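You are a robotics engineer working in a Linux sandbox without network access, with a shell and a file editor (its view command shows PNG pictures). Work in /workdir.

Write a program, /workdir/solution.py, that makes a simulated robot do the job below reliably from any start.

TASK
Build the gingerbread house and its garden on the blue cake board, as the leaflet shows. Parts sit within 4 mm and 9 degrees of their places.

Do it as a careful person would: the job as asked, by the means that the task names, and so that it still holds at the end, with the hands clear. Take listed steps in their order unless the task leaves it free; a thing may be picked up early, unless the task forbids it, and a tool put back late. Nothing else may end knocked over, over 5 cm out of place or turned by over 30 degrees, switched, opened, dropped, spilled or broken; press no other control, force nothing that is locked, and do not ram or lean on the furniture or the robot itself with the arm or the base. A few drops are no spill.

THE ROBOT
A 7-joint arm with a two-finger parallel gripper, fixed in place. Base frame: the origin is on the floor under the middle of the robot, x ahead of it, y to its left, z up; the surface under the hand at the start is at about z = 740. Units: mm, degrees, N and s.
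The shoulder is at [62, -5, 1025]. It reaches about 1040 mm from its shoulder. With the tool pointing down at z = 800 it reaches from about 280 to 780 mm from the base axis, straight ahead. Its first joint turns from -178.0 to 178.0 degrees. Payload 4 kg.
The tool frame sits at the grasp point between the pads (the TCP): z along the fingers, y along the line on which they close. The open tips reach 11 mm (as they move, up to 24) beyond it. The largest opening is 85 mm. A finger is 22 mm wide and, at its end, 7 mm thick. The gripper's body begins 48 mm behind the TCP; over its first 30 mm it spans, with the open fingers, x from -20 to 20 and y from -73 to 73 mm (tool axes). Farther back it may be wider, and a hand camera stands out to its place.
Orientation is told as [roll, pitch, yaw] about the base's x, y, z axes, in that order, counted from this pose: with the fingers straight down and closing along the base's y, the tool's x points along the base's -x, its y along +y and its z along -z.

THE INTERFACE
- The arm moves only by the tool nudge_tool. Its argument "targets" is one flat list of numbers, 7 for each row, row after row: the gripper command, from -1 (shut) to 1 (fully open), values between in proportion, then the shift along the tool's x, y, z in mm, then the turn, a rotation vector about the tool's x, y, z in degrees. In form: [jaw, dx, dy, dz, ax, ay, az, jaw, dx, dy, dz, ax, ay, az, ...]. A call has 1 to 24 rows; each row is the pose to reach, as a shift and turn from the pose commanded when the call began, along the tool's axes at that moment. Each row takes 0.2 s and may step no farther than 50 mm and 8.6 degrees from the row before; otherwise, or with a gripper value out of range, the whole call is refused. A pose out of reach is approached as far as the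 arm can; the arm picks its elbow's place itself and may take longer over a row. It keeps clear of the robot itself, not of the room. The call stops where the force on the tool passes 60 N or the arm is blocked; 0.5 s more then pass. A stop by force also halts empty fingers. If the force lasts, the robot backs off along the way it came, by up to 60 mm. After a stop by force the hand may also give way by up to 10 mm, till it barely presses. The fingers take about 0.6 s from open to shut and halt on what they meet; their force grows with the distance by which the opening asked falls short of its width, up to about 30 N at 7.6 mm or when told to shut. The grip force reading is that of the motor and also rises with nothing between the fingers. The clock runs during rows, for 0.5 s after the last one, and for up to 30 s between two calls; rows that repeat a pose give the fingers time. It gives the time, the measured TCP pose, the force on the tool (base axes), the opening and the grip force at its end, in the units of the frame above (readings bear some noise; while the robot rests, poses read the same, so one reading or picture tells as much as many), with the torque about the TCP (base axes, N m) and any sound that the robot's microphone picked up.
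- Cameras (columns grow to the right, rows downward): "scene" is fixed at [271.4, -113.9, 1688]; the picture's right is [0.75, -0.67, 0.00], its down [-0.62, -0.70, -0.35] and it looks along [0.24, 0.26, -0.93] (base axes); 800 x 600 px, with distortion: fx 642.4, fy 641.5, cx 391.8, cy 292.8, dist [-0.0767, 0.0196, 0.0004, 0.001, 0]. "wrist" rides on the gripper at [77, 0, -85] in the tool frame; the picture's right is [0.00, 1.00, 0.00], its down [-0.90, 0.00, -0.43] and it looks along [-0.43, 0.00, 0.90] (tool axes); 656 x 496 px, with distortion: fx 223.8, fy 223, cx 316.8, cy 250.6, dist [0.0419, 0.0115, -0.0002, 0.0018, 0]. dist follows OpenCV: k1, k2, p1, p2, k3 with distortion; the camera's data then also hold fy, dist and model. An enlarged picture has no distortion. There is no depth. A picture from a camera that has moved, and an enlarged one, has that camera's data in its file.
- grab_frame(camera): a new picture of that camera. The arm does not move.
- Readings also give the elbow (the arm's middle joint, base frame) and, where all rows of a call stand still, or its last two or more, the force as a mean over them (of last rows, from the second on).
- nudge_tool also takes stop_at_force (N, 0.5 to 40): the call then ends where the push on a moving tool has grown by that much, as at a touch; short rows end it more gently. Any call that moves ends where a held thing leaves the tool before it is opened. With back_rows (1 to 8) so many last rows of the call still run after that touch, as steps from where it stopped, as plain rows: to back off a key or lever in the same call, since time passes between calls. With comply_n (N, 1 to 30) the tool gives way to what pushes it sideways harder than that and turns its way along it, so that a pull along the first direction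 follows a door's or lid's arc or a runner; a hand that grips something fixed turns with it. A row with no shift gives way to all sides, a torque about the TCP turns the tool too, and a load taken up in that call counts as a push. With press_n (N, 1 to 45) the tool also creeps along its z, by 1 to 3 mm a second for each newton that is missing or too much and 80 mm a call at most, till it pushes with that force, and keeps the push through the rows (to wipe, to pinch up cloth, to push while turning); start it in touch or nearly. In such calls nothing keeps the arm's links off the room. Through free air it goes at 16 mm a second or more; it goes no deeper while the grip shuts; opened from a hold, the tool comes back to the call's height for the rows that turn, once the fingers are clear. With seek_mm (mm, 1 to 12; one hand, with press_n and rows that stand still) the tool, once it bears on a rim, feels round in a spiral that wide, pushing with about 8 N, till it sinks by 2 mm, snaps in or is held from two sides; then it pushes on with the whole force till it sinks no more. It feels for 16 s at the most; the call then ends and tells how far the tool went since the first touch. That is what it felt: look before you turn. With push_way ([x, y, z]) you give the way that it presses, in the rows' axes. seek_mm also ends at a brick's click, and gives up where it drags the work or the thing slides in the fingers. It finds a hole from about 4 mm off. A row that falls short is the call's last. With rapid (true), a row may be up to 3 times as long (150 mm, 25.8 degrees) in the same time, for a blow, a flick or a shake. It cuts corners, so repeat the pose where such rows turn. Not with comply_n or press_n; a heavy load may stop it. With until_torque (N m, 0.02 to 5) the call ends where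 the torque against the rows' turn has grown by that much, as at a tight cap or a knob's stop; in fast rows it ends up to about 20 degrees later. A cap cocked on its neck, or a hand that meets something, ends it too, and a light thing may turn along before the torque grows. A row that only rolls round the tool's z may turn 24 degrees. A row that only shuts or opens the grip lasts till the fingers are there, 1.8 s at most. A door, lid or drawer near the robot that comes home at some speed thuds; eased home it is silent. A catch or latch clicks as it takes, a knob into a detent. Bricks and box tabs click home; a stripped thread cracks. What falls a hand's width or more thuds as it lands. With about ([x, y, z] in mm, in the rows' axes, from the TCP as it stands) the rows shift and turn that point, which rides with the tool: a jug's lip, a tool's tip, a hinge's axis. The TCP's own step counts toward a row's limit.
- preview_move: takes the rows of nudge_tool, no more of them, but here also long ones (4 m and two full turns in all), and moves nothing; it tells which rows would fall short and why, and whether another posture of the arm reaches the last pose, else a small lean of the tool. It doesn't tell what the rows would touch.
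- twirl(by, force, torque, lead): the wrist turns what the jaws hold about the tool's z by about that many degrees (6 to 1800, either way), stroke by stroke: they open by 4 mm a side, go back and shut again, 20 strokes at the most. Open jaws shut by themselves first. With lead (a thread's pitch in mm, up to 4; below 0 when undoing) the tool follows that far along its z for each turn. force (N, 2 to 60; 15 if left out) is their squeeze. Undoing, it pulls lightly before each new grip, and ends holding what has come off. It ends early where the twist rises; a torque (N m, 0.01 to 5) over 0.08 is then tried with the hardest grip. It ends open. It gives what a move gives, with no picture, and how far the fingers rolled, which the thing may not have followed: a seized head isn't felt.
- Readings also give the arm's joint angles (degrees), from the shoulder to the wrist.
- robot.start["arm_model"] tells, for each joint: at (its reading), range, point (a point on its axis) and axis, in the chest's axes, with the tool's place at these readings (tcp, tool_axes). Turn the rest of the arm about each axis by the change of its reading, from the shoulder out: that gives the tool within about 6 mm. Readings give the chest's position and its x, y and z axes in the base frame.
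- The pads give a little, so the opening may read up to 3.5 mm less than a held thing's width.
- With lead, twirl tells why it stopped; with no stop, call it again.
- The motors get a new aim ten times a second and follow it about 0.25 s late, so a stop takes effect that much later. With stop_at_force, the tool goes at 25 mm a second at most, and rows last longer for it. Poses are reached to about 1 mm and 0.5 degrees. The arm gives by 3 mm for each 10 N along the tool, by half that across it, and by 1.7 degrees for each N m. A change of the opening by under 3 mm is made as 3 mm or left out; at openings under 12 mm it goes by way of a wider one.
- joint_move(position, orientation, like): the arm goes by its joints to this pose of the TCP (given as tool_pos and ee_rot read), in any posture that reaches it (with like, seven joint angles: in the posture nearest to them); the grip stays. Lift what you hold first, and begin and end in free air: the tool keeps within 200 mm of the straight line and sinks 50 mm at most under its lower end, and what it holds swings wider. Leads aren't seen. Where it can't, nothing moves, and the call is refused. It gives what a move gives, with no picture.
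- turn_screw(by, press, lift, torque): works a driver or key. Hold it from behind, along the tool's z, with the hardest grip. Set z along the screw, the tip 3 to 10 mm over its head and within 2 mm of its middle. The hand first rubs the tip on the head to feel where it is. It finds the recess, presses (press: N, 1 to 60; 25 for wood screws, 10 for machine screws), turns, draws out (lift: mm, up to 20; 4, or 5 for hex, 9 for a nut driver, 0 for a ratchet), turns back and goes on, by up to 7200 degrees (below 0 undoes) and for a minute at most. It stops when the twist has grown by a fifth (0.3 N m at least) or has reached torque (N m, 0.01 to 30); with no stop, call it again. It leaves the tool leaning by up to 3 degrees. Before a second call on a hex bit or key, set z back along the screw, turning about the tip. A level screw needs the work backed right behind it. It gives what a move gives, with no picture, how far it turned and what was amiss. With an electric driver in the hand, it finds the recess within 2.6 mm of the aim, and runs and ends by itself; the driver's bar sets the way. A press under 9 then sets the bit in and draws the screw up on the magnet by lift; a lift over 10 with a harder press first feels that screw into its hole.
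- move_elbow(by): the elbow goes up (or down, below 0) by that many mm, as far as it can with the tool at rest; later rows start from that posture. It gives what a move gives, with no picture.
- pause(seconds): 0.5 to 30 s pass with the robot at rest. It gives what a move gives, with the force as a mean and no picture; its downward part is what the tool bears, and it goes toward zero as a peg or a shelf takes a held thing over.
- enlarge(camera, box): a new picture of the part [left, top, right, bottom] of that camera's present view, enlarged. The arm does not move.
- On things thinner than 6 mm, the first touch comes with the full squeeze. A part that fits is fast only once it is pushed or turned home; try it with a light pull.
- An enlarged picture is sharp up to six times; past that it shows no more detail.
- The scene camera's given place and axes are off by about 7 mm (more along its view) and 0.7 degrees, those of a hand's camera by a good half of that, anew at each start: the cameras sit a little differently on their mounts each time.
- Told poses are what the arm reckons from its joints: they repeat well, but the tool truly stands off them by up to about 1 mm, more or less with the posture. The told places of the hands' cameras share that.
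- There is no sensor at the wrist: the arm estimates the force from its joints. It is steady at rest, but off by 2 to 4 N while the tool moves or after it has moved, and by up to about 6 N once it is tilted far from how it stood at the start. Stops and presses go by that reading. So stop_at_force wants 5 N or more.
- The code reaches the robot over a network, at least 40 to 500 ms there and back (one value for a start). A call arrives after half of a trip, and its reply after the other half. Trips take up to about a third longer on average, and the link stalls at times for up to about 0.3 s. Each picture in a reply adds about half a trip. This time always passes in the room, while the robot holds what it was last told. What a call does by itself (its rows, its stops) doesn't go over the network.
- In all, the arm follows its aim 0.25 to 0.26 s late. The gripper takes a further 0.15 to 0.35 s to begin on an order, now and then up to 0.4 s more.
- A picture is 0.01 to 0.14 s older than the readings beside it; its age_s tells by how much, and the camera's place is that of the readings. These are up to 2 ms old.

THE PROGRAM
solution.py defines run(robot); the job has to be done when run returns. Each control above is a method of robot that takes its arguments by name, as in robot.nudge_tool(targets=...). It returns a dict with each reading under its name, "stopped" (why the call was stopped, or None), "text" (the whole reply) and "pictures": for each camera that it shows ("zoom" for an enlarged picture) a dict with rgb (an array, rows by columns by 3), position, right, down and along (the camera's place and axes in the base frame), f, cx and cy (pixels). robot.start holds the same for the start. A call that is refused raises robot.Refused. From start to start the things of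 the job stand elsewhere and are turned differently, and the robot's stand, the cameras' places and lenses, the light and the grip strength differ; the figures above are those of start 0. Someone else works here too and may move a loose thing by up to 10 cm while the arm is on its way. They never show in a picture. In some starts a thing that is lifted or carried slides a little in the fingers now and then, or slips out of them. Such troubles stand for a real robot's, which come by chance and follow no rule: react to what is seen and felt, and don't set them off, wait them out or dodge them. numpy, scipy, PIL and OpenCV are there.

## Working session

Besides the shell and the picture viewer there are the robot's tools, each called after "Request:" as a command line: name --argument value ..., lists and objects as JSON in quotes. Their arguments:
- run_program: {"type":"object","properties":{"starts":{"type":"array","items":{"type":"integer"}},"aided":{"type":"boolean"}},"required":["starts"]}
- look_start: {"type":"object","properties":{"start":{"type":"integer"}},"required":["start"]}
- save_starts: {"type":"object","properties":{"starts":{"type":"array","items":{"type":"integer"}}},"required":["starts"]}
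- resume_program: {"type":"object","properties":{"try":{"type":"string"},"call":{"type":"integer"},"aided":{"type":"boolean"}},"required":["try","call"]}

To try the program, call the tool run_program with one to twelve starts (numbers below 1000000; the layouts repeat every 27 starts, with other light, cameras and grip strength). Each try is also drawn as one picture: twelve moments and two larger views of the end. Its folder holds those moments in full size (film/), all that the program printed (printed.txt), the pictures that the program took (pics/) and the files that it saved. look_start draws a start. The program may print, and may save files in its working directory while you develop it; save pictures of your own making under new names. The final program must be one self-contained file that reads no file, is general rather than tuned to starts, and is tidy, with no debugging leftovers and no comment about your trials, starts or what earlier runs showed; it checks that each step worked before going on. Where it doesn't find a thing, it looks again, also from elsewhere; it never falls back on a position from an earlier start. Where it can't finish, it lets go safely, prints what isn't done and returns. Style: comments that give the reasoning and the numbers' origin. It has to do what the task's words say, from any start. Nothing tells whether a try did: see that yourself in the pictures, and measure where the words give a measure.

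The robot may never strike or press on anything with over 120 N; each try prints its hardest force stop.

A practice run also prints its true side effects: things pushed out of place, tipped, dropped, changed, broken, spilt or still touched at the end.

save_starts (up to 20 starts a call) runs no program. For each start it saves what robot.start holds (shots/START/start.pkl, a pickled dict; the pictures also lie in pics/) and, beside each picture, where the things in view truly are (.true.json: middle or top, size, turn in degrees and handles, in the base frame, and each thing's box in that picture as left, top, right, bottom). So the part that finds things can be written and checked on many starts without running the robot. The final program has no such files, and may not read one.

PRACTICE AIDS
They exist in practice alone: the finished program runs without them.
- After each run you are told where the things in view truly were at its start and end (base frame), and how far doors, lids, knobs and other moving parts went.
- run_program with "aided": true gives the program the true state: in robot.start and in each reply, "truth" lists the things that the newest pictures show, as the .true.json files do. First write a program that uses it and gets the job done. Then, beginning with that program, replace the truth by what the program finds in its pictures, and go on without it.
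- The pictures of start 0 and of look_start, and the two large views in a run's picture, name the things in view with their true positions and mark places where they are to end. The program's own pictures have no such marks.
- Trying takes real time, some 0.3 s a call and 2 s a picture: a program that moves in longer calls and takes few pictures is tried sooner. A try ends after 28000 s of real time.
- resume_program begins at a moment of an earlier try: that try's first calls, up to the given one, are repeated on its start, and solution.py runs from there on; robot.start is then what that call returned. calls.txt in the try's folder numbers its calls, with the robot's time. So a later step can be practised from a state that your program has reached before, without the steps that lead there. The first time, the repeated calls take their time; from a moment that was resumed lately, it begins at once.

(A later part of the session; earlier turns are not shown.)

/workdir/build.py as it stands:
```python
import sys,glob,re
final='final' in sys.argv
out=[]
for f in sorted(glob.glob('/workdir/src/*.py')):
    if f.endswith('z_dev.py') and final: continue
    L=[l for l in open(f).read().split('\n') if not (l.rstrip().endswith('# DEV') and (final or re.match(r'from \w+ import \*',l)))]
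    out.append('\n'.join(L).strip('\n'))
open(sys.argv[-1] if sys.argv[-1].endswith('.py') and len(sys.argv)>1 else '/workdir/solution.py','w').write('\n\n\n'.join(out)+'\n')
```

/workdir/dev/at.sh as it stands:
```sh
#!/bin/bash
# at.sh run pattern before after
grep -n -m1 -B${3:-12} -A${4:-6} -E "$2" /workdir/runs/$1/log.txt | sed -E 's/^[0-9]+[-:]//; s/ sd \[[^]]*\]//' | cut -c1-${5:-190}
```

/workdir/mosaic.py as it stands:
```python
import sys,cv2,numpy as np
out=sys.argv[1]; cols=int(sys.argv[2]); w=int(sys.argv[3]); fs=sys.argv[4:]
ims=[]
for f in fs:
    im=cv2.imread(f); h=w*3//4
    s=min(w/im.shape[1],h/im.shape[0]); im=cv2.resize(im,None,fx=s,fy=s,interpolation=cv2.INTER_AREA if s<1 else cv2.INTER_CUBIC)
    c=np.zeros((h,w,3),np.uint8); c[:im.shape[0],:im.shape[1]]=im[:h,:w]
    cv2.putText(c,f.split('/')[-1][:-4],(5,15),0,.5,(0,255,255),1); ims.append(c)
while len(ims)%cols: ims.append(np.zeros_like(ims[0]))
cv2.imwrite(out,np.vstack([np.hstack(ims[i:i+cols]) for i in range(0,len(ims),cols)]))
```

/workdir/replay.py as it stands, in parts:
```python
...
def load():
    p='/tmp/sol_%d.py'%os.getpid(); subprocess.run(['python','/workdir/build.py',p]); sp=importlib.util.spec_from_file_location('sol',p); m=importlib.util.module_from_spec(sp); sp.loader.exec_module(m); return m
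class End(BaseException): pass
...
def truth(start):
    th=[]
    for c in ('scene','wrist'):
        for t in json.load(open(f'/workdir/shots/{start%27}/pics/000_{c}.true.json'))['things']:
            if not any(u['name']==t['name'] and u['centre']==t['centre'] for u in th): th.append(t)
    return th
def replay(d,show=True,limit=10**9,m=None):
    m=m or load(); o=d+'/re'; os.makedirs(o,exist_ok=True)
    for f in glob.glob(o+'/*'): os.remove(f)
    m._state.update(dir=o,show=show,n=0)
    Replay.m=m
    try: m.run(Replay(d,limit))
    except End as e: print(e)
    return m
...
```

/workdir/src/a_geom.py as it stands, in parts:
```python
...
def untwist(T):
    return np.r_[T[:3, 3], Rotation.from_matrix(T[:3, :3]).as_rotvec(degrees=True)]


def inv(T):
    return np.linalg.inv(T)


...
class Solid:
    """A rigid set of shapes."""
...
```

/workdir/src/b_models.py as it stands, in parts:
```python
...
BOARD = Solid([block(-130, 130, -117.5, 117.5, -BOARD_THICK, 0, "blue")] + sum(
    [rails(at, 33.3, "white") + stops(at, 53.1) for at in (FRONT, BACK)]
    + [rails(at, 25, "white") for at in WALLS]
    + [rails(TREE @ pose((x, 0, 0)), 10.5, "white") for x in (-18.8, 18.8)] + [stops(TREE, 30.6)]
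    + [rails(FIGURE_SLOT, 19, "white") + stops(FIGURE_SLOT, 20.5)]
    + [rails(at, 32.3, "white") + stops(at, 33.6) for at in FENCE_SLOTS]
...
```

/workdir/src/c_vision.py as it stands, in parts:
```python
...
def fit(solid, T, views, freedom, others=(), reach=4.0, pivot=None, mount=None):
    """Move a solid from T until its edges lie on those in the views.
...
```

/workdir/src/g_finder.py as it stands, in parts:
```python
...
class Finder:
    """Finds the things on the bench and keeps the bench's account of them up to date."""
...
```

```bash
cd /workdir && python - <<'E'
from replay import *
import collections
c=collections.Counter()
for s in range(27):
    for t in truth(s): c[t['name']]+=1
print(c)
for s in range(27):
    T=truth(s); g=lambda n:[ (t['centre'][:2],t['yaw']) for t in T if n in t['name']][:1]
    print(s,g('board'),g('slotted'),g('flat'),g('leaflet'))
E
grep -h pinch runs/02[0-2]_*/log.txt | awk '{print $3,$4,$5,$6}' | awk '$1==7.00||$1==7' | sort | awk '{k=$2; a[k]=a[k]" "$3"/"$4} END{for(k in a) print k":"a[k]}' | sort | cut -c1-900
```

```text
Counter({'gingerbread side piece': 54, 'gingerbread roof piece': 54, 'gingerbread fence': 54, 'blue cake board': 27, 'gingerbread window gable': 27, 'gingerbread door gable': 27, 'gingerbread chimney': 27, 'forked tree half': 27, 'pointed tree half': 27, 'gingerbread figure': 27, 'red lollipop': 27, 'yellow lollipop': 27, 'flat holder': 9, 'slotted holder': 7, 'peg block': 6, 'dolly peg': 3, 'folded t-shirt': 2})
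0 [([528.0, 159.0], -86.0)] [([482.0, 388.0], -90.0)] [] []
1 [([206.0, 498.0], 50.0)] [] [([375.0, 350.0], -45.0)] []
2 [([508.0, 214.0], 10.0)] [] [([513.0, -18.0], -90.0)] []
3 [([293.0, 503.0], -46.0)] [] [] []
4 [([587.0, 319.0], -90.0)] [([521.0, 544.0], -87.0)] [] []
5 [([399.0, 557.0], 129.0)] [] [] []
6 [([578.0, 207.0], -88.0)] [] [] []
7 [([263.0, 485.0], -143.0)] [] [] []
8 [([532.0, 266.0], -92.0)] [] [] []
9 [([319.0, 552.0], -43.0)] [] [([446.0, 350.0], -45.0)] []
10 [([334.0, 502.0], -44.0)] [] [] []
11 [([529.0, 258.0], -86.0)] [([441.0, 487.0], -93.0)] [] []
12 [([421.0, 309.0], 179.0)] [] [] []
13 [([475.0, 269.0], 7.0)] [] [] []
14 [([583.0, 222.0], -91.0)] [] [([545.0, -8.0], -93.0)] []
15 [([293.0, 524.0], -43.0)] [] [([411.0, 315.0], -45.0)] []
16 [([537.0, 121.0], -88.0)] [] [] []
17 [([238.0, 464.0], 38.0)] [] [] []
18 [([460.0, 249.0], -91.0)] [([488.0, 488.0], -91.0)] [] []
19 [([461.0, 259.0], 97.0)] [] [] []
20 [([588.0, 310.0], -93.0)] [] [([513.0, 82.0], -90.0)] []
21 [([317.0, 463.0], -49.0)] [([180.0, 655.0], -44.0)] [] []
22 [([528.0, 169.0], 5.0)] [] [([507.0, -60.0], -93.0)] []
23 [([489.0, 215.0], -92.0)] [([466.0, 440.0], -90.0)] [] []
24 [([253.0, 566.0], -128.0)] [] [([411.0, 385.0], -45.0)] []
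25 [([461.0, 269.0], 173.0)] [([463.0, 490.0], -89.0)] [] []
26 [([541.0, 258.0], -84.0)] [] [([513.0, 32.0], -90.0)] []
0.40: 6.80/1.10 6.80/2.10 6.80/2.40 6.80/2.50 6.80/2.80 6.80/3.30 6.80/4.10 6.80/4.10 6.80/4.10 7.20/0.00 7.20/0.10 7.20/0.10 7.20/0.20 7.20/1.90 7.20/3.20 7.20/3.80 7.20/4.40 7.20/4.60 7.20/5.00 7.30/0.70 7.30/1.70 7.30/2.10 7.50/0.00 7.50/0.00 7.50/0.00 7.50/0.10 7.50/0.10 7.50/0.10 7.50/0.10 7.50/0.20 7.50/0.70 7.60/0.00 7.60/0.10 7.60/0.10 7.60/0.10 7.60/0.10 7.60/0.20
0.55: 6.80/0.00 6.80/0.10 6.80/0.10 6.80/0.40 6.80/1.70 6.80/3.30 6.80/3.40 6.80/3.50 7.20/0.00 7.20/0.00 7.20/0.10 7.20/0.10 7.20/0.10 7.20/0.10 7.20/0.10 7.20/0.40 7.20/2.70 7.20/3.90 7.30/0.00 7.30/0.10 7.30/0.10 7.30/0.10 7.30/0.10 7.30/2.50 7.50/0.70
0.70: 6.00/29.20 6.80/0.60 6.80/1.80 6.80/2.00 6.80/2.20 6.80/2.80 6.80/3.00 6.80/3.30 6.80/3.50 7.20/0.90 7.20/1.10 7.20/1.60 7.20/1.90 7.20/2.60 7.20/2.70 7.20/2.80 7.30/1.10 7.30/1.40 7.30/1.80
0.85: 6.80/2.20 6.80/3.40 6.80/3.80 6.80/4.00 6.80/4.30 7.20/2.50 7.20/2.60 7.20/2.80 7.20/3.30 7.30/2.80 7.30/3.60
1.00: 6.80/2.60
```

```bash
cd /workdir && grep -v "   arm" runs/022_start2/log.txt | sed -E 's/ sd \[[^]]*\]//' | grep -n -A32 "plan door" | head -70 | cut -c1-200
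```

```text
40:[105/18] plan door gable 0.99 board tilts 30.11 30.00
41-[111/19] confirm door gable q0.93 n202 at [646.8 437.7 750.1] ypr [90.  -0.1  1.3]
42-[111/19] take true-est [ 0.3 -0.  -0.1] tilt 0/1 yaw -90.0/90
43-[118/19] pinch 7.00 0.40 7.20 3.80
44-[125/19] hold q0.73 n108 [ 0.09  1.   -0.17 -0.09 -0.49  0.01] -0.14 true-est [ 1.4  0.1 -0.4] tilt 0/1 yaw -170.0/10
45-[125/19] board q0.90 n1083 at [506.7 212.9 753.2] ypr [ 9.9 -0.  -0. ]
46-[128/19] hold q0.68 n107 [ 0.07  0.97 -0.16 -0.06 -0.39  0.03] -0.16 true-est [ 1.4  0.4 -0.1] tilt 1/0 yaw -170.0/10
47-[128/19] board q0.91 n1097 at [506.7 213.1 753.2] ypr [ 9.9 -0.  -0. ]
48-[128/19] off by 0.52 0.25
49-[131/19] SETBACK door gable the arm was stopped: stopped in row 7: the force on the tool changed by as much as was asked; the commanded pose now lies on the row's line, as far along as the tool got
50-[148/21] board q0.86 n5917 at [507.8 214.  752.8] ypr [10.  0. -0.]
51-[148/21] slotted holder q0.74 n1841 at [512.5 438.2 750.2] ypr [-0.1  0.   0. ]
52-[148/21] flat holder q0.69 n1771 at [512.5 -18.9 750.4] ypr [-0.1  0.   0. ]
53-[148/21] confirm window gable q0.82 n484 at [490.5 303.4 755. ] ypr [10.4 -0.   0.1]
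54-[148/21] confirm left side piece q0.93 n257 at [377.1 438.8 750.1] ypr [90.   0.   0.2]
55-[148/21] confirm right side piece q0.97 n275 at [422.6 438.5 750. ] ypr [89.7 -0.1 -0.2]
56-[148/22] confirm left roof q0.73 n578 at [477.4 -18.9 750.5] ypr [ 0.1 -0.   0.8]
57-[148/22] confirm right roof q0.82 n559 at [569.8 -18.7 750.3] ypr [0.  0.1 0.6]
58-[148/22] confirm chimney q0.88 n320 at [648.  -18.9 750.3] ypr [89.6  0.1  0.1]
59-[148/22] confirm forked tree half q0.82 n291 at [512.2 438.3 750. ] ypr [89.6  0.   0. ]
60-[148/22] confirm pointed tree half q0.85 n348 at [557.8 438.1 750.1] ypr [88.5  0.  -0.3]
61-[148/22] confirm red lollipop q0.96 n136 at [647.  -67.6 807. ] ypr [-0.1  0.5  2.5]
62-[148/22] confirm yellow lollipop q0.64 n165 at [649.4  25.5 806.5] ypr [-0.1  2.6  2.5]
63-[148/22] confirm figure q0.71 n287 at [467.3 438.2 750.1] ypr [88.8 -0.1  0.2]
64-[148/22] confirm left fence q0.86 n29 at [372.3 -17.8 750. ] ypr [89.5 -0.   0.2]
65-[148/22] confirm right fence q0.97 n152 at [414.4 -19.1 750. ] ypr [89.9  0.   0.3]
66:[148/22] plan door gable 0.61 board tilts 30.11 30.00
67-[155/22] hold q0.67 n105 [ 0.23  0.95 -0.08 -0.1   0.73 -0.06] -0.10 true-est [1.3 0.  1.5] tilt 4/1 yaw -170.0/10
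68-[155/23] board q0.93 n1131 at [506.8 212.8 753.2] ypr [ 9.9 -0.  -0. ]
69-[158/23] hold q0.64 n105 [ 0.22  0.91 -0.04 -0.07  0.78 -0.03] -0.11 true-est [0.8 0.2 1.6] tilt 3/0 yaw -170.0/10
70-[158/23] board q0.93 n1098 at [507.  213.  753.2] ypr [ 9.9 -0.  -0. ]
71-[158/23] off by 0.72 0.26
72-[161/23] seated 3.01 0.24
73-[165/23] MOVED gingerbread door gable [505.0, 227.0, 810.0] -170.00 4 pic 21
74-[171/24] board q0.87 n1242 at [507.1 212.9 753.1] ypr [ 9.9 -0.  -0. ]
75-[171/24] board q0.71 n260 at [506.2 213.6 753.1] ypr [ 9.7 -0.  -0. ]
76-[171/24] study door gable q0.83 n416 at [507.7 227.9 758.8] ypr [ 9.9 -4.2  1. ] true-est [ 0.9  0.4 -1.7] tilt 4/4 yaw -170.0/10
77-[171/24] left 5.46 4.31 TRUE [-0.7  0.1  3.8] tilt 4
78:[171/24] plan door gable 0.01 board tilts 4.31 0.00
79-[179/24] confirm door gable q0.61 n202 at [507.9 230.1 758.8] ypr [ 8.8 -4.2  1.7]
80-[179/24] take true-est [ 0.3 -1.1 -1.7] tilt 4/4 yaw -170.0/9
81-[186/24] pinch 7.00 0.40 7.50 0.70
82-[189/24] pinch 7.00 0.55 7.50 0.70
83-[192/24] pinch 7.00 0.70 6.00 29.20
84-[195/24] MOVED gingerbread door gable [-2857.0, -7900.0, -59947.0] -171.00 4 pic 24
85-[195/24] hold q0.01 n122 [ 0.1  -0.22  0.04 -0.13  0.04  0.01] 0.01 true-est [ -4489.7  -7304.8 -60812.8] tilt 4/0 yaw -171.0/10
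86-[195/24] board q0.84 n1542 at [507.2 213.2 753.2] ypr [10. -0.  0.]
87-[195/24] SETBACK door gable it doesn't sit in the fingers as it did
88-[209/26] board q0.81 n5725 at [507.9 214.  752.9] ypr [10.  0. -0.]
89-[209/26] slotted holder q0.73 n1781 at [512.7 438.2 750.2] ypr [-0.1  0.   0. ]
90-[209/26] flat holder q0.66 n1691 at [512.6 -19.  750.4] ypr [-0.1  0.   0. ]
91-[209/26] confirm window gable q0.86 n488 at [490.6 303.4 755.1] ypr [10.3 -0.   0.2]
92-[209/26] confirm left side piece q0.90 n214 at [377.5 438.1 750.2] ypr [90.2  0.   0.2]
93-[209/26] confirm right side piece q0.89 n320 at [422.  438.3 750.1] ypr [89.6 -0.1  0.7]
94-[209/27] confirm left roof q0.70 n528 at [477.6 -18.9 750.7] ypr [ 0.1 -0.1  1. ]
95-[209/27] confirm right roof q0.79 n512 at [570.  -18.7 750.4] ypr [0.1 0.1 0.8]
96-[209/27] confirm chimney q0.88 n320 at [648.1 -18.9 750.5] ypr [89.6  0.1  0.1]
97-[209/27] confirm forked tree half q0.82 n289 at [512.5 438.2 750.1] ypr [89.6  0.1 -0. ]
98-[209/27] confirm pointed tree half q0.85 n348 at [558.1 438.1 750.1] ypr [88.4 -0.  -0.3]
99-[209/27] confirm red lollipop q0.95 n135 at [647.  -67.6 807.3] ypr [-0.   1.   2.9]
100-[209/27] confirm yellow lollipop q0.70 n165 at [649.8  25.6 806.5] ypr [-0.   3.2  2.4]
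101-[209/27] confirm figure q0.71 n287 at [467.6 438.2 750.1] ypr [88.8 -0.1  0.1]
102-[209/27] confirm left fence q0.58 n38 at [372.4 -17.9 750. ] ypr [89.8 -0.   0.2]
103-[209/27] confirm right fence q0.90 n196 at [414.  -19.3 750. ] ypr [89.7  0.   1. ]
104:[209/27] plan door gable 0.00 board tilts 4.49 0.00
105-[216/27] hold q0.01 n124 [ 0.15 -0.29  0.04 -0.11  0.16 -0.01] 0.00 true-est [ -4712.5  -7277.  -60799.5] tilt 4/0 yaw -171.0/10
106-[216/28] board q0.84 n1596 at [507.1 213.3 753.1] ypr [10.  0.  0.]
107-[216/28] SETBACK door gable it doesn't sit in the fingers as it did
108-[230/29] board q0.81 n5724 at [507.7 213.9 752.9] ypr [10.  0. -0.]
109-[230/29] slotted holder q0.74 n1780 at [512.6 438.  750.2] ypr [-0.1  0.   0. ]
```

```bash
cd /workdir && for r in runs/02[0-2]_*; do grep -v "   arm" $r/log.txt | awk -v r=$r '/ plan /{n=$3" "$4; t=$(NF-1)"/"$NF} /\] hold /{h=$0; sub(/.*true-est/,"",h); sub(/tilt.*/,"",h)} /\] left /{s=$0; sub(/.*TRUE/,"",s); print n, t, "hold",h,"TRUE",s, substr(r,6)}'; done | grep -E "gable|fence|figure|forked" | sort | cut -c1-130; python replay.py runs/022_start2 45; ls runs/022_start2/re
```

```text
door gable 15.04/15.00 hold  [ 1.3 -0.9  0.1]  TRUE  [-0.  -0.2  0.8] tilt 0 022_start0
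door gable 15.15/15.00 hold  [ 0.3  0.4 -0.5]  TRUE  [-0.9 -1.1  0.8] tilt 0 022_start22
door gable 30.11/30.00 hold  [0.8 0.2 1.6]  TRUE  [-0.7  0.1  3.8] tilt 4 022_start2
door gable 44.83/45.00 hold  [ 0.6 -0.3 -0.3]  TRUE [119/18] left 0.68 0.24 true-est [ 0.8 -0.8  0.3] tilt 0/0 yaw -45.0/134 021_s
door gable 44.97/45.00 hold  [ 0.8 -1.1 -0.5]  TRUE  [-0.2 -0.5  0.8] tilt 0 022_start3
door gable 45.03/45.00 hold  [ 1.2  1.  -0.7]  TRUE  [-0.5 -0.4  0.8] tilt 0 022_start7
door gable 45.03/45.00 hold  [1.1 1.  0.3]  TRUE [150/18] left 0.76 0.39 true-est [0.4 1.2 0.3] tilt 0/0 yaw -143.0/37 021_start7
figure 0.00 0.28/0.00 hold  [-0.3  0.9 -0.8]  TRUE [473/32] left 1.36 0.94 true-est [-0.4  0.6 -1.2] tilt 0/0 yaw -144.0/36 021_st
forked tree 0.20/0.00 hold  [ 0.5 -0.  -0.9]  TRUE  [-0.2  0.3  0.8] tilt 0 022_start22
forked tree 0.44/0.00 hold  [ 1.1 -0.4 -0.1]  TRUE  [0.5 1.  0.8] tilt 0 022_start0
forked tree 15.08/15.00 hold  [ 0.7  0.5 -0.1]  TRUE [355/27] left 1.34 0.47 true-est [ 0.8  1.2 -0.5] tilt 0/0 yaw -143.0/36 021_
left fence 0.01/0.00 hold  [ 0.1 -0.7 -1.5]  TRUE [502/32] left 2.47 0.31 true-est [ 0.1 -1.  -2.2] tilt 0/0 yaw 36.0/-144 021_sta
right fence 1.10/0.00 hold  [-0.5 -0.8 -1.9]  TRUE [537/33] left 2.37 0.24 true-est [-0.5 -0.5 -2. ] tilt 0/0 yaw 37.0/-144 021_st
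window gable 0.19/0.02 hold  [ 0.4 -0.9  0.1]  TRUE  [ 0.8 -0.8  0.8] tilt 0 022_start0
window gable 15.03/14.94 hold  [ 0.4 -0.4 -0.3]  TRUE  [-1.4 -1.4  0.8] tilt 0 022_start2
window gable 15.06/14.96 hold  [ 0.7 -0.6 -0.6]  TRUE  [ 0.  -1.6  0.8] tilt 0 022_start22
window gable 29.93/30.00 hold  [0.  0.5 0.9]  TRUE [112/17] left 0.62 0.50 true-est [0.9 0.9 0.2] tilt 0/0 yaw -143.0/37 021_start
window gable 29.99/30.00 hold  [ 0.6 -0.3  0.5]  TRUE [88/17] left 0.59 0.62 true-est [ 0.3 -0.8  0.3] tilt 0/0 yaw -45.0/135 021_
window gable 29.99/30.00 hold  [0.7 1.  0.2]  TRUE  [-0.8 -0.6  0.8] tilt 0 022_start7
window gable 30.02/30.00 hold  [ 0.8 -1.  -0.1]  TRUE  [-0.4 -0.8  0.8] tilt 0 022_start3
window gable 4.14/0.00 hold  [ 2.   0.4 -0.9]  TRUE  [-0.3 -1.7  0.8] tilt 0 022_start5
window gable 45.01/44.98 hold  [ 2.4  0.7 -0. ]  TRUE  [-1.6 -1.9  4.8] tilt 4 022_start5
limit
001_overview.jpg
001_stock.jpg
002_overview.jpg
002_stock.jpg
003_overview.jpg
003_stock.jpg
004_stock.jpg
005_stock.jpg
006_stock.jpg
007_stock.jpg
008_take_window_gable.jpg
009_put_window_gable.jpg
010_put_window_gable.jpg
011_study_window_gable.jpg
012_study_window_gable.jpg
013_take_door_gable.jpg
log.txt
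```

```bash
cd /workdir && python replay.py runs/022_start2 60; python replay.py runs/022_start5 50; ls runs/022_start5/re | tail -5; python mosaic.py /tmp/m.jpg 3 650 runs/022_start2/re/013_take_door_gable.jpg runs/022_start2/re/014*.jpg runs/022_start2/re/015*.jpg runs/022_start5/re/008*.jpg runs/022_start5/re/009*.jpg runs/022_start5/re/010*.jpg;  grep -v "   arm" runs/022_start5/log.txt | sed -E 's/ sd \[[^]]*\]//' | grep -A16 -m1 "plan window" | cut -c1-200
```

```text
door gable: the arm was stopped: stopped in row 7: the force on the tool changed by as much as was asked; the commanded pose now lies on the row's line, as far along as the tool got
limit
limit
011_study_window_gable.jpg
012_study_window_gable.jpg
013_take_window_gable.jpg
014_put_window_gable.jpg
log.txt
[51/21] plan window gable 2.55 board tilts 45.01 44.98
[72/21] confirm window gable q0.98 n182 at [253.6 735.7 750.1] ypr [133.7  -0.   -0. ]
[72/21] take true-est [ 2.8  1.  -0.1] tilt 0/0 yaw -46.0/134
[78/21] pinch 7.00 0.40 7.60 0.10
[80/21] pinch 7.00 0.55 7.20 0.10
[82/21] pinch 7.00 0.70 7.20 0.90
[84/21] pinch 7.00 0.85 7.20 3.30
[88/21] hold q0.95 n146 [ 0.71  0.23 -0.21  0.22 -0.37  0.08] -0.09 true-est [ 2.1  0.6 -0. ] tilt 0/0 yaw -51.0/129
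[88/21] board q0.94 n1189 at [402.3 556.  753. ] ypr [129.   0.  -0.]
[90/21] hold q0.95 n144 [ 0.25  0.24 -0.36  0.21  0.19  0.07] -0.09 true-est [ 2.4  0.7 -0. ] tilt 0/0 yaw -51.0/129
[90/22] board q0.87 n1202 at [401.8 555.8 753. ] ypr [129.   0.   0.]
[90/22] off by 0.52 0.41
[93/22] seated 2.95 0.08
[96/22] MOVED gingerbread window gable [330.0, 499.0, 811.0] -51.00 4 pic 11
[100/22] board q0.92 n1577 at [401.6 556.4 752.8] ypr [129.  -0.   0.]
[100/22] board q0.72 n565 at [401.2 558.7 753.5] ypr [128.9   0.   -0. ]
[100/23] study window gable q1.00 n365 at [333.8 493.5 758.5] ypr [129.1   4.1   0.1] true-est [ 2.9 -0.5 -0.2] tilt 4/4 yaw -51.0/129
```

View /tmp/m.jpg

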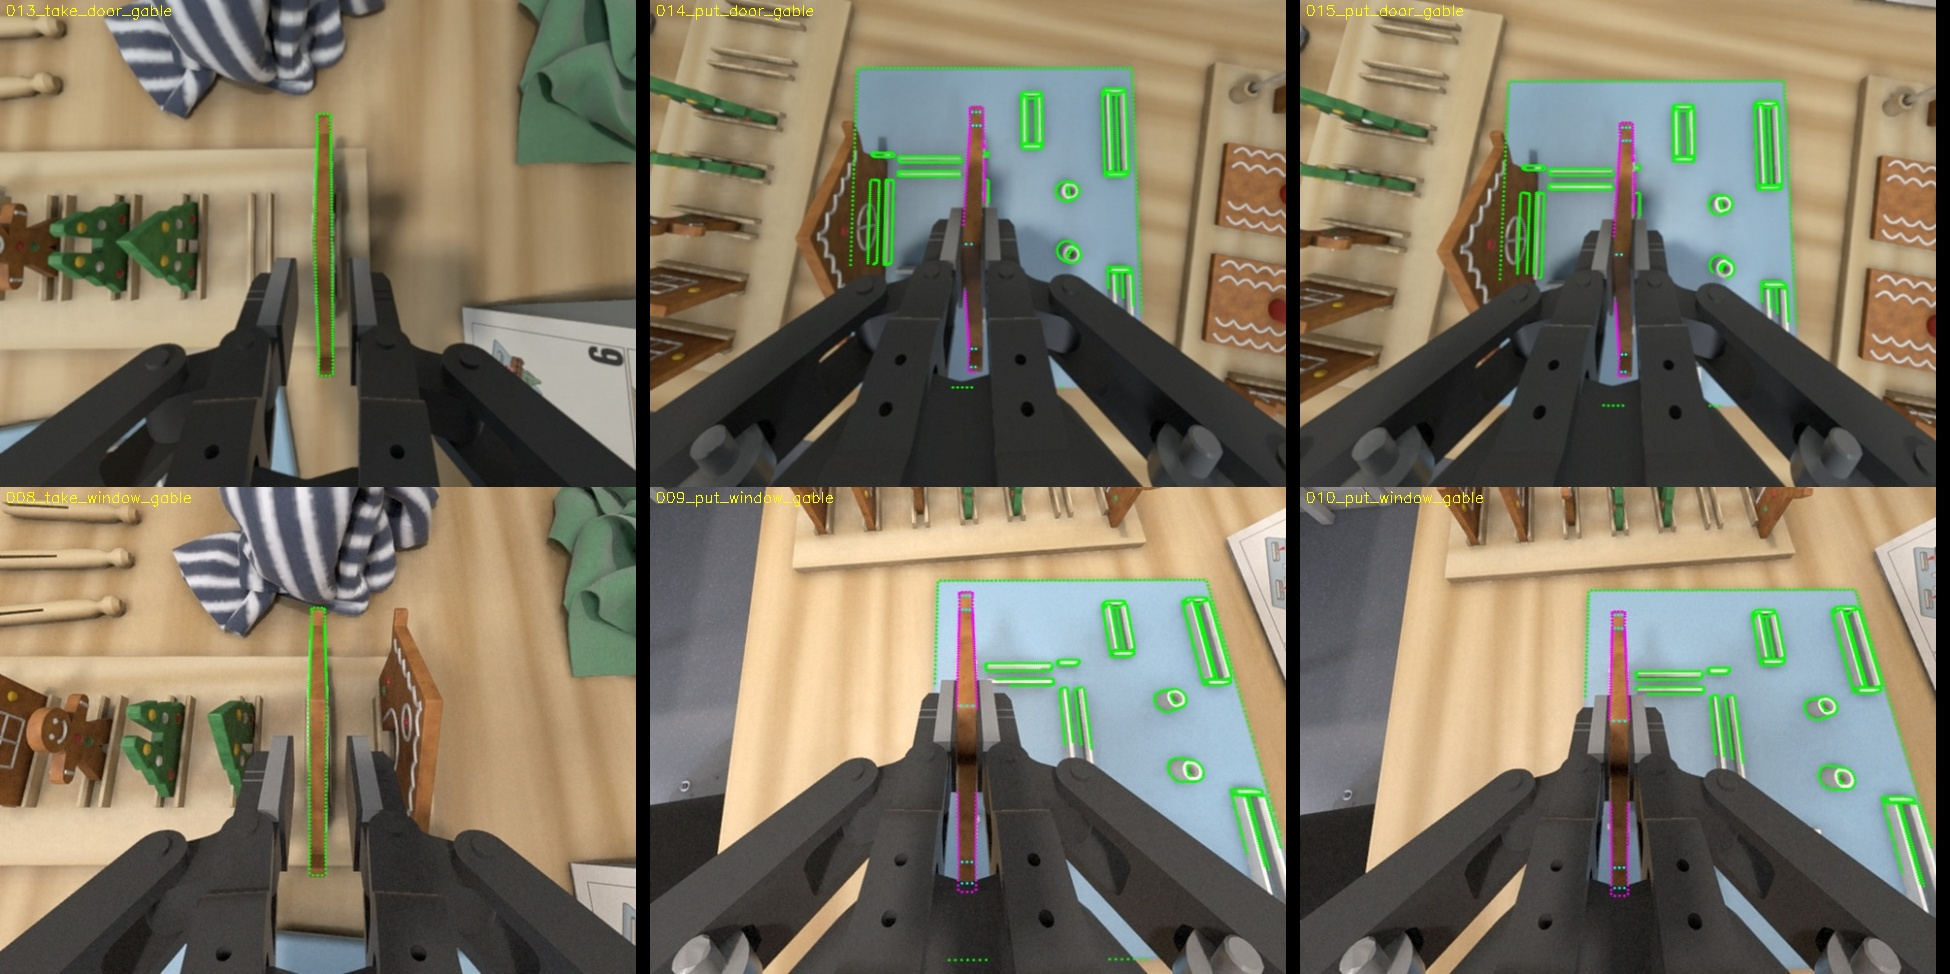

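```bash
cd /workdir && ls runs/022_start2/re runs/022_start0/pics | head -40; python mosaic.py /tmp/m.jpg 2 900 runs/022_start2/re/012_study_window_gable.jpg runs/022_start5/re/012_study_window_gable.jpg
```

```text
runs/022_start0/pics:
000_scene.json
000_scene.png
000_wrist.json
000_wrist.png
006_zoom.json
006_zoom.png
009_zoom.json
009_zoom.png
011_zoom.json
011_zoom.png
014_zoom.json
014_zoom.png
016_zoom.json
016_zoom.png
021_zoom.json
021_zoom.png
023_zoom.json
023_zoom.png
026_zoom.json
026_zoom.png
035_zoom.json
035_zoom.png
037_zoom.json
037_zoom.png
042_zoom.json
042_zoom.png
045_zoom.json
045_zoom.png
047_zoom.json
047_zoom.png
061_zoom.json
061_zoom.png
063_zoom.json
063_zoom.png
068_zoom.json
068_zoom.png
070_zoom.json
070_zoom.png
073_zoom.json
```

View /tmp/m.jpg

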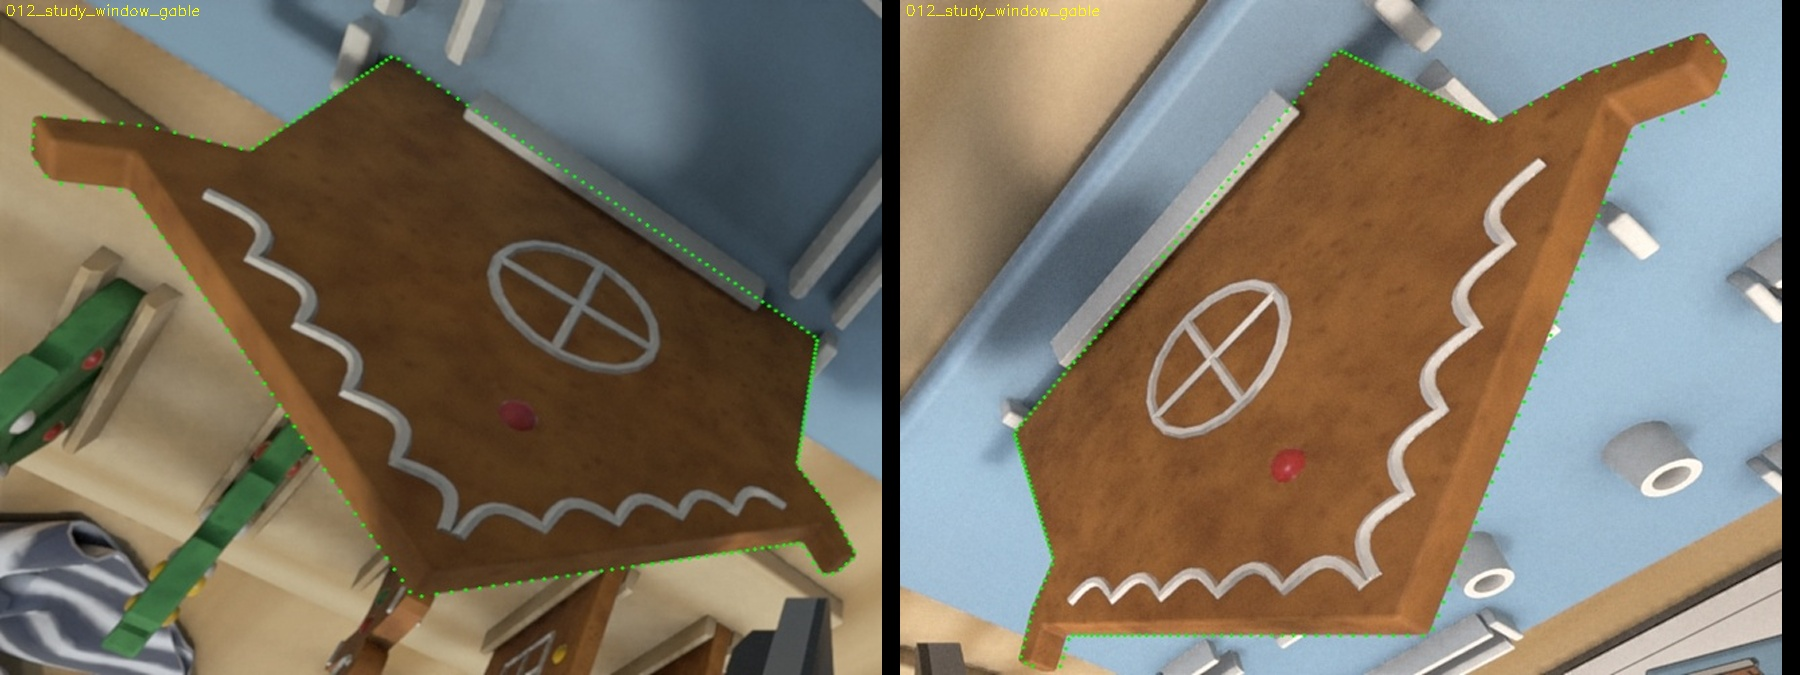

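```bash
cd /workdir && dev/at.sh 022_start5 "seated" 9 2 260; echo; dev/at.sh 022_start2 "SETBACK" 9 1 260; grep -h seated runs/022_*/log.txt | awk '{printf "%s ",$3}'
```

```text
[84/21] pinch 7.00 0.85 7.20 3.30
[88/21]    arm [333.5, 492.0, 878.7] [0.1, 45.2, -51.1] o6.8 g3.5 F[0.2, 1.4, -0.7] q[30, 47, -14, 89, -45, 54, 120]   [ 0.5  -0.73 -0.46 -0.09  0.15  0.2 ]
[88/21] hold q0.95 n146 [ 0.71  0.23 -0.21  0.22 -0.37  0.08] -0.09 true-est [ 2.1  0.6 -0. ] tilt 0/0 yaw -51.0/129
[88/21] board q0.94 n1189 at [402.3 556.  753. ] ypr [129.   0.  -0.]
[90/21]    arm [336.1, 491.2, 865.0] [0.1, 45.2, -51.0] o6.8 g3.1 F[0.7, 3.0, -1.9] q[29, 48, -14, 89, -45, 53, 121]   [ 0.16  0.07  0.17  0.12 -0.17  0.08]
[90/21] hold q0.95 n144 [ 0.25  0.24 -0.36  0.21  0.19  0.07] -0.09 true-est [ 2.4  0.7 -0. ] tilt 0/0 yaw -51.0/129
[90/22] board q0.87 n1202 at [401.8 555.8 753. ] ypr [129.   0.   0.]
[90/22] off by 0.52 0.41
[93/22]    arm [335.0, 491.6, 853.2] [0.4, 44.8, -50.8] o6.8 g3.2 F[0.7, 0.1, 3.7] q[29, 49, -15, 90, -45, 52, 122]   [ 2.25 -0.01 -1.4  -0.05 -0.01 -0.07]
[93/22] seated 2.95 0.08
[94/22]    arm [335.0, 491.4, 851.0] [0.4, 44.8, -50.8] o17.6 g0.0 F[-1.2, 1.9, -0.3] q[29, 49, -15, 90, -45, 51, 122]   [-0.94 -0.14  0.73 -0.04 -0.01 -0.06]
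[96/22]    arm [355.3, 466.1, 883.4] [0.5, 44.8, -50.8] o17.6 g0.1 F[1.0, 1.4, -0.2] q[27, 46, -12, 89, -44, 57, 122]   [-0.9  -0.09 -0.26 -0.14 -0.01 -0.06]

[121/19]    arm [569.4, 322.4, 925.4] [10.5, 17.2, -131.5] o6.8 g4.3 F[0.1, 0.3, -0.6] q[39, 33, 6, 88, 5, 40, 9]   [-0.34 -0.12 -0.85  0.25  0.29  0.09]
[125/19]    arm [498.7, 224.2, 880.3] [0.0, 29.7, -170.1] o6.8 g4.3 F[-0.4, 0.6, -1.3] q[54, 25, 25, 122, 5, 7, -28]   [-0.16  0.35  0.01  0.02 -0.12  0.01]
[125/19] hold q0.73 n108 [ 0.09  1.   -0.17 -0.09 -0.49  0.01] -0.14 true-est [ 1.4  0.1 -0.4] tilt 0/1 yaw -170.0/10
[125/19] board q0.90 n1083 at [506.7 212.9 753.2] ypr [ 9.9 -0.  -0. ]
[128/19]    arm [498.5, 225.6, 867.3] [-0.2, 30.6, -170.1] o6.8 g4.2 F[-0.2, 1.6, -0.8] q[54, 27, 26, 124, 5, 3, -28]   [0.14 0.26 0.19 0.11 0.11 0.01]
[128/19] hold q0.68 n107 [ 0.07  0.97 -0.16 -0.06 -0.39  0.03] -0.16 true-est [ 1.4  0.4 -0.1] tilt 1/0 yaw -170.0/10
[128/19] board q0.91 n1097 at [506.7 213.1 753.2] ypr [ 9.9 -0.  -0. ]
[128/19] off by 0.52 0.25
[131/19]    arm [498.3, 225.7, 855.2] [-0.2, 30.5, -170.1] o6.8 g3.7 F[-0.6, 1.0, 1.8] q[53, 29, 25, 124, 4, 1, -28] stopped in row 7: the force on the tool changed by as much as was asked; the commanded pose now lies on the row's line, as far along as the too
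[131/19] SETBACK door gable the arm was stopped: stopped in row 7: the force on the tool changed by as much as was asked; the commanded pose now lies on the row's line, as far along as the tool got
[133/19]    arm [498.2, 225.9, 880.5] [-0.2, 30.6, -170.1] o6.8 g4.3 F[0.0, 1.0, 0.0] q[55, 25, 26, 123, 5, 6, -28]   [ 0.1  -0.22 -0.29  0.    0.1  -0.  ]
1.25 1.26 0.79 1.06 0.85 1.71 1.67 0.35 0.91 0.97 0.64 0.68 3.01 1.45 0.98 0.85 0.85 0.88 1.36 1.56 0.93 1.56 1.35 1.37 1.03 0.90 1.40 2.95 1.56 1.07 1.20 1.10 1.17 1.41 0.94 
```

```bash
cd /workdir && cat > dev/hov.py <<'E'
import json,sys,numpy as np,glob
for d in sys.argv[1:]:
    L=[json.loads(l) for l in open(d+'/tape.txt')]
    print(d); last={}
    for i,(n,r) in enumerate(L[1:]):
        if isinstance(r,str) or not r.get('truth'): continue
        th=r['truth']; th=th['things'] if isinstance(th,dict) else th
        B=[t for t in th if 'board' in t['name']]
        if not B: continue
        B=B[0]; a=np.radians(B['yaw']); R=np.array([[np.cos(a),np.sin(a)],[-np.sin(a),np.cos(a)]])
        for t in th:
            if 'gable' in t['name']:
                p=R@(np.array(t['centre'][:2])-B['centre'][:2])
                if abs(p[0])<20 and abs(p[1])<100 and last.get(t['name'])!=t['centre']:
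                    print('  ',i+1,t['name'][12:],np.round(p,1),t['centre'],t['tilt'],t['foot_top_z']); last[t['name']]=t['centre']
E
python dev/hov.py runs/022_start5 runs/022_start2 runs/022_start22 runs/022_start3
```

```text
runs/022_start5
   33 window gable [ 1.  91.8] [327.0, 500.0, 834.0] 0 [781.0, 888.0]
   34 window gable [ 1.  91.8] [327.0, 500.0, 835.0] 0 [781.0, 888.0]
   35 window gable [-1.  90.9] [329.0, 499.0, 821.0] 0 [768.0, 874.0]
   37 window gable [-1.7 90.1] [330.0, 499.0, 811.0] 4 [753.0, 868.0]
   48 window gable [-1.8 91.5] [329.0, 498.0, 833.0] 0 [780.0, 886.0]
   50 window gable [ 0.5 89.6] [329.0, 501.0, 820.0] 0 [767.0, 874.0]
   52 window gable [-0.2 90.3] [329.0, 500.0, 807.0] 0 [754.0, 860.0]
runs/022_start2
   31 window gable [-0.1 91.4] [492.0, 304.0, 834.0] 1 [781.0, 888.0]
   32 window gable [-0.1 91.4] [492.0, 304.0, 835.0] 1 [781.0, 888.0]
   33 window gable [-1.1 91.6] [491.0, 304.0, 821.0] 1 [768.0, 875.0]
   35 window gable [-1.1 91.6] [491.0, 304.0, 807.0] 1 [754.0, 860.0]
   36 window gable [-1.3 90.6] [491.0, 303.0, 807.0] 0 [754.0, 860.0]
   47 door gable [-1.  11.4] [505.0, 225.0, 834.0] 0 [781.0, 887.0]
   49 door gable [-0.7 13.3] [505.0, 227.0, 821.0] 1 [767.0, 875.0]
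   51 door gable [ 0.3 13.1] [506.0, 227.0, 810.0] 4 [753.0, 868.0]
   52 door gable [ 0.3 13.1] [506.0, 227.0, 836.0] 4 [778.0, 893.0]
   53 door gable [ 0.3 13.1] [506.0, 227.0, 1055.0] 4 [998.0, 1113.0]
   62 door gable [ 1.4 14. ] [507.0, 228.0, 836.0] 4 [778.0, 894.0]
   64 door gable [-0.7 13.3] [505.0, 227.0, 822.0] 3 [766.0, 879.0]
   65 door gable [-0.7 13.3] [505.0, 227.0, 823.0] 3 [766.0, 879.0]
   66 door gable [-0.7 13.3] [505.0, 227.0, 810.0] 4 [753.0, 868.0]
   80 door gable [-0.9 12.3] [505.0, 226.0, 810.0] 4 [753.0, 868.0]
runs/022_start22
   30 window gable [ 0.  92.3] [520.0, 261.0, 834.0] 0 [781.0, 887.0]
   32 window gable [-1.1 90.4] [519.0, 259.0, 821.0] 0 [768.0, 874.0]
   34 window gable [-0.  91.4] [520.0, 260.0, 807.0] 0 [754.0, 860.0]
   35 window gable [-0.1 90.4] [520.0, 259.0, 807.0] 0 [754.0, 860.0]
   46 door gable [-1.  11.1] [526.0, 180.0, 834.0] 0 [780.0, 887.0]
   48 door gable [-0.9 13.1] [526.0, 182.0, 821.0] 0 [768.0, 874.0]
   50 door gable [-0.9 12.1] [526.0, 181.0, 807.0] 0 [754.0, 860.0]
   92 window gable [-0.  91.4] [520.0, 260.0, 807.0] 0 [754.0, 860.0]
   93 window gable [-0.1 90.4] [520.0, 259.0, 807.0] 0 [754.0, 860.0]
runs/022_start3
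   30 window gable [-1.6 91.9] [358.0, 568.0, 834.0] 0 [781.0, 887.0]
   32 window gable [-0.9 92.6] [359.0, 568.0, 834.0] 0 [781.0, 888.0]
   33 window gable [-0.9 91.2] [358.0, 567.0, 821.0] 0 [768.0, 874.0]
   35 window gable [-0.9 91.2] [358.0, 567.0, 807.0] 0 [754.0, 861.0]
   52 door gable [-0.2 11.3] [301.0, 511.0, 834.0] 0 [781.0, 888.0]
   54 door gable [-0.9 13.4] [302.0, 513.0, 821.0] 0 [768.0, 875.0]
   55 door gable [-0.2 14.1] [303.0, 513.0, 821.0] 0 [768.0, 875.0]
   56 door gable [-0.9 13.4] [302.0, 513.0, 807.0] 0 [754.0, 860.0]
   57 door gable [-0.2 12.7] [302.0, 512.0, 807.0] 0 [754.0, 860.0]
```

```bash
cd /workdir && cat > dev/shapes.py <<'E'
import sys; sys.path.insert(0,'/workdir')
from replay import *
m=load(); res={}
for d in ['022_start0','022_start2','022_start3','022_start5','022_start7','022_start22']:
    keep={}
    orig=m.Finder.calibrate
    def cal(s,distant):
        v=orig(s,distant); keep['v']=v; keep['T']=s.bench.board.T; raise End('ok')
    m.Finder.calibrate=cal
    replay('/workdir/runs/'+d,False,m=m); m.Finder.calibrate=orig
    for i,sh in enumerate(m.BOARD.shapes[1:]):
        rest=m.Solid([s for s in m.BOARD.shapes if s is not sh]); so=m.Solid([sh])
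        f=m.fit(so,keep['T'],keep['v'],(2,2,.01,.01,.01,.01),[(rest,keep['T'])],reach=1.5)
        res.setdefault(i,[]).append(m.untwist(m.inv(keep['T'])@f.T)[:2])
for i,sh in enumerate(m.BOARD.shapes[1:]):
    c=sh.corners; print(i,np.round(c.min(0),1)[:2],np.round(c.max(0),1)[:2],'off',np.round(np.median(res[i],0),2),'sd',np.round(np.std(res[i],0),2))
E
python dev/shapes.py
```

```text
ok
ok
ok
ok
ok
ok
0 [-33.3  17.3] [33.3 20.9] off [0.03 0.04] sd [0.15 0.12]
1 [-33.3   5.5] [33.3  9.1] off [ 0.04 -0.13] sd [0.12 0.09]
2 [53.1  5.6] [55.5 20.8] off [-0.53  0.02] sd [0.42 0.16]
3 [-55.5   5.6] [-53.1  20.8] off [0.32 0.04] sd [0.38 0.09]
4 [-33.3  96.1] [33.3 99.6] off [0.1  0.01] sd [0.1  0.17]
5 [-33.3  84.4] [33.3 87.9] off [0.05 0.04] sd [0.16 0.09]
6 [53.1 84.4] [55.5 99.6] off [-0.36 -0.25] sd [0.23 0.14]
7 [-55.5  84.4] [-53.1  99.6] off [ 0.33 -0.27] sd [0.53 0.15]
8 [-52.2  27.6] [-48.6  77.6] off [-0.04 -0.14] sd [0.21 0.1 ]
9 [-40.4  27.6] [-36.8  77.6] off [ 0.12 -0.12] sd [0.05 0.05]
10 [36.8 27.6] [40.4 77.6] off [ 0.13 -0.12] sd [0.14 0.1 ]
11 [48.6 27.6] [52.2 77.6] off [ 0.22 -0.04] sd [0.16 0.07]
12 [-118.4  -28.3] [-97.4 -24.7] off [0.38 0.13] sd [0.21 0.12]
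13 [-118.4  -40.1] [-97.4 -36.5] off [ 0.11 -0.04] sd [0.23 0.1 ]
14 [-80.8 -28.3] [-59.8 -24.7] off [0.12 0.15] sd [0.16 0.1 ]
15 [-80.8 -40.1] [-59.8 -36.5] off [ 0.05 -0.03] sd [0.19 0.1 ]
16 [-58.5 -40. ] [-56.1 -24.8] off [-0.06  0.04] sd [0.12 0.11]
17 [-122.1  -40. ] [-119.7  -24.8] off [-0.04  0.06] sd [0.12 0.22]
18 [ 64.  -26.3] [102.  -22.7] off [-0.03  0.13] sd [0.15 0.15]
19 [ 64.  -38.1] [102.  -34.5] off [-0.    0.03] sd [0.22 0.12]
20 [103.5 -38. ] [105.9 -22.8] off [0.17 0.24] sd [0.13 0.19]
21 [ 60.1 -38. ] [ 62.5 -22.8] off [0.11 0.12] sd [0.21 0.1 ]
22 [-105.2  -95. ] [-40.6 -91.4] off [ 0.19 -0.02] sd [0.15 0.14]
23 [-105.2 -106.8] [ -40.6 -103.2] off [ 0.03 -0.07] sd [0.15 0.06]
24 [ -39.3 -106.7] [-36.9 -91.5] off [0.15 0.  ] sd [0.35 0.18]
25 [-108.9 -106.7] [-106.5  -91.5] off [-0.08  0.01] sd [0.18 0.04]
26 [ 40.6 -95. ] [105.2 -91.4] off [-0.27  0.02] sd [0.1 0.1]
27 [  40.6 -106.8] [ 105.2 -103.2] off [-0.15 -0.04] sd [0.17 0.14]
28 [ 106.5 -106.7] [108.9 -91.5] off [ 0.13 -0.1 ] sd [0.15 0.19]
29 [  36.9 -106.7] [ 39.3 -91.5] off [ 0.06 -0.17] sd [0.17 0.1 ]
30 [-32.2 -66.6] [-16.4 -50.8] off [0.06 0.08] sd [0.11 0.14]
31 [ 16.4 -66.6] [ 32.2 -50.8] off [0.05 0.1 ] sd [0.1 0.1]
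```

```bash
cd /workdir && python replay.py runs/022_start3 110; ls runs/022_start3/re | grep -E "study_(left|right)_side"; grep -E "study|board" runs/022_start3/re/log.txt | tail -8 | cut -c1-170; python mosaic.py /tmp/m.jpg 2 800 $(ls runs/022_start3/re/*study_*side*.jpg | head -4)
```

```text
right side piece: it isn't where it was
right side piece: there is no clear way there
right side piece: there is no clear way there
right side piece: there is no clear way there
right side piece: there is no clear way there
right side piece: there is no clear way there
right side piece: there is no clear way there
the right side piece isn't in its place
021_study_left_side_piece.jpg
022_study_left_side_piece.jpg
026_study_right_side_piece.jpg
027_study_right_side_piece.jpg
[175/27] board q0.65 n367 at [292.8 503.4 753.2] ypr [-45.6   0.   -0. ] sd [0.12 0.13 0.15 0.03 0.03 0.12]
[175/27] study left side piece q0.87 n105 at [299.6 572.3 754.2] ypr [44.3 -0.  -0.2] sd [0.3  0.28 0.51 0.37 0.21 0.22] true-est [-0.6 -1.4 -0.2] tilt 0/0 yaw -136.0/44
[175/28] plan right side piece 0.00 board tilts 0.15 0.00
[201/28] board q0.78 n1017 at [292.  503.9 753.2] ypr [-45.6  -0.    0. ] sd [0.08 0.09 0.14 0.03 0.03 0.04]
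[203/28] board q0.77 n944 at [292.1 504.  753.3] ypr [-45.6   0.   -0. ] sd [0.08 0.09 0.13 0.03 0.03 0.04]
[222/29] board q0.61 n685 at [291.6 504.1 753.5] ypr [-45.6   0.   -0. ] sd [0.09 0.09 0.14 0.03 0.03 0.05]
[222/29] board q0.40 n151 at [291.5 503.8 753.2] ypr [-45.6   0.    0. ] sd [0.3  0.26 0.19 0.03 0.03 0.25]
[222/29] study right side piece q0.38 n92 at [361.2 508.1 754. ] ypr [44.7 -0.2 -0.4] sd [0.3  0.29 0.5  0.27 0.25 0.28] true-est [ 0.6 -0.8 -0. ] tilt 0/0 yaw -135.0/45
```

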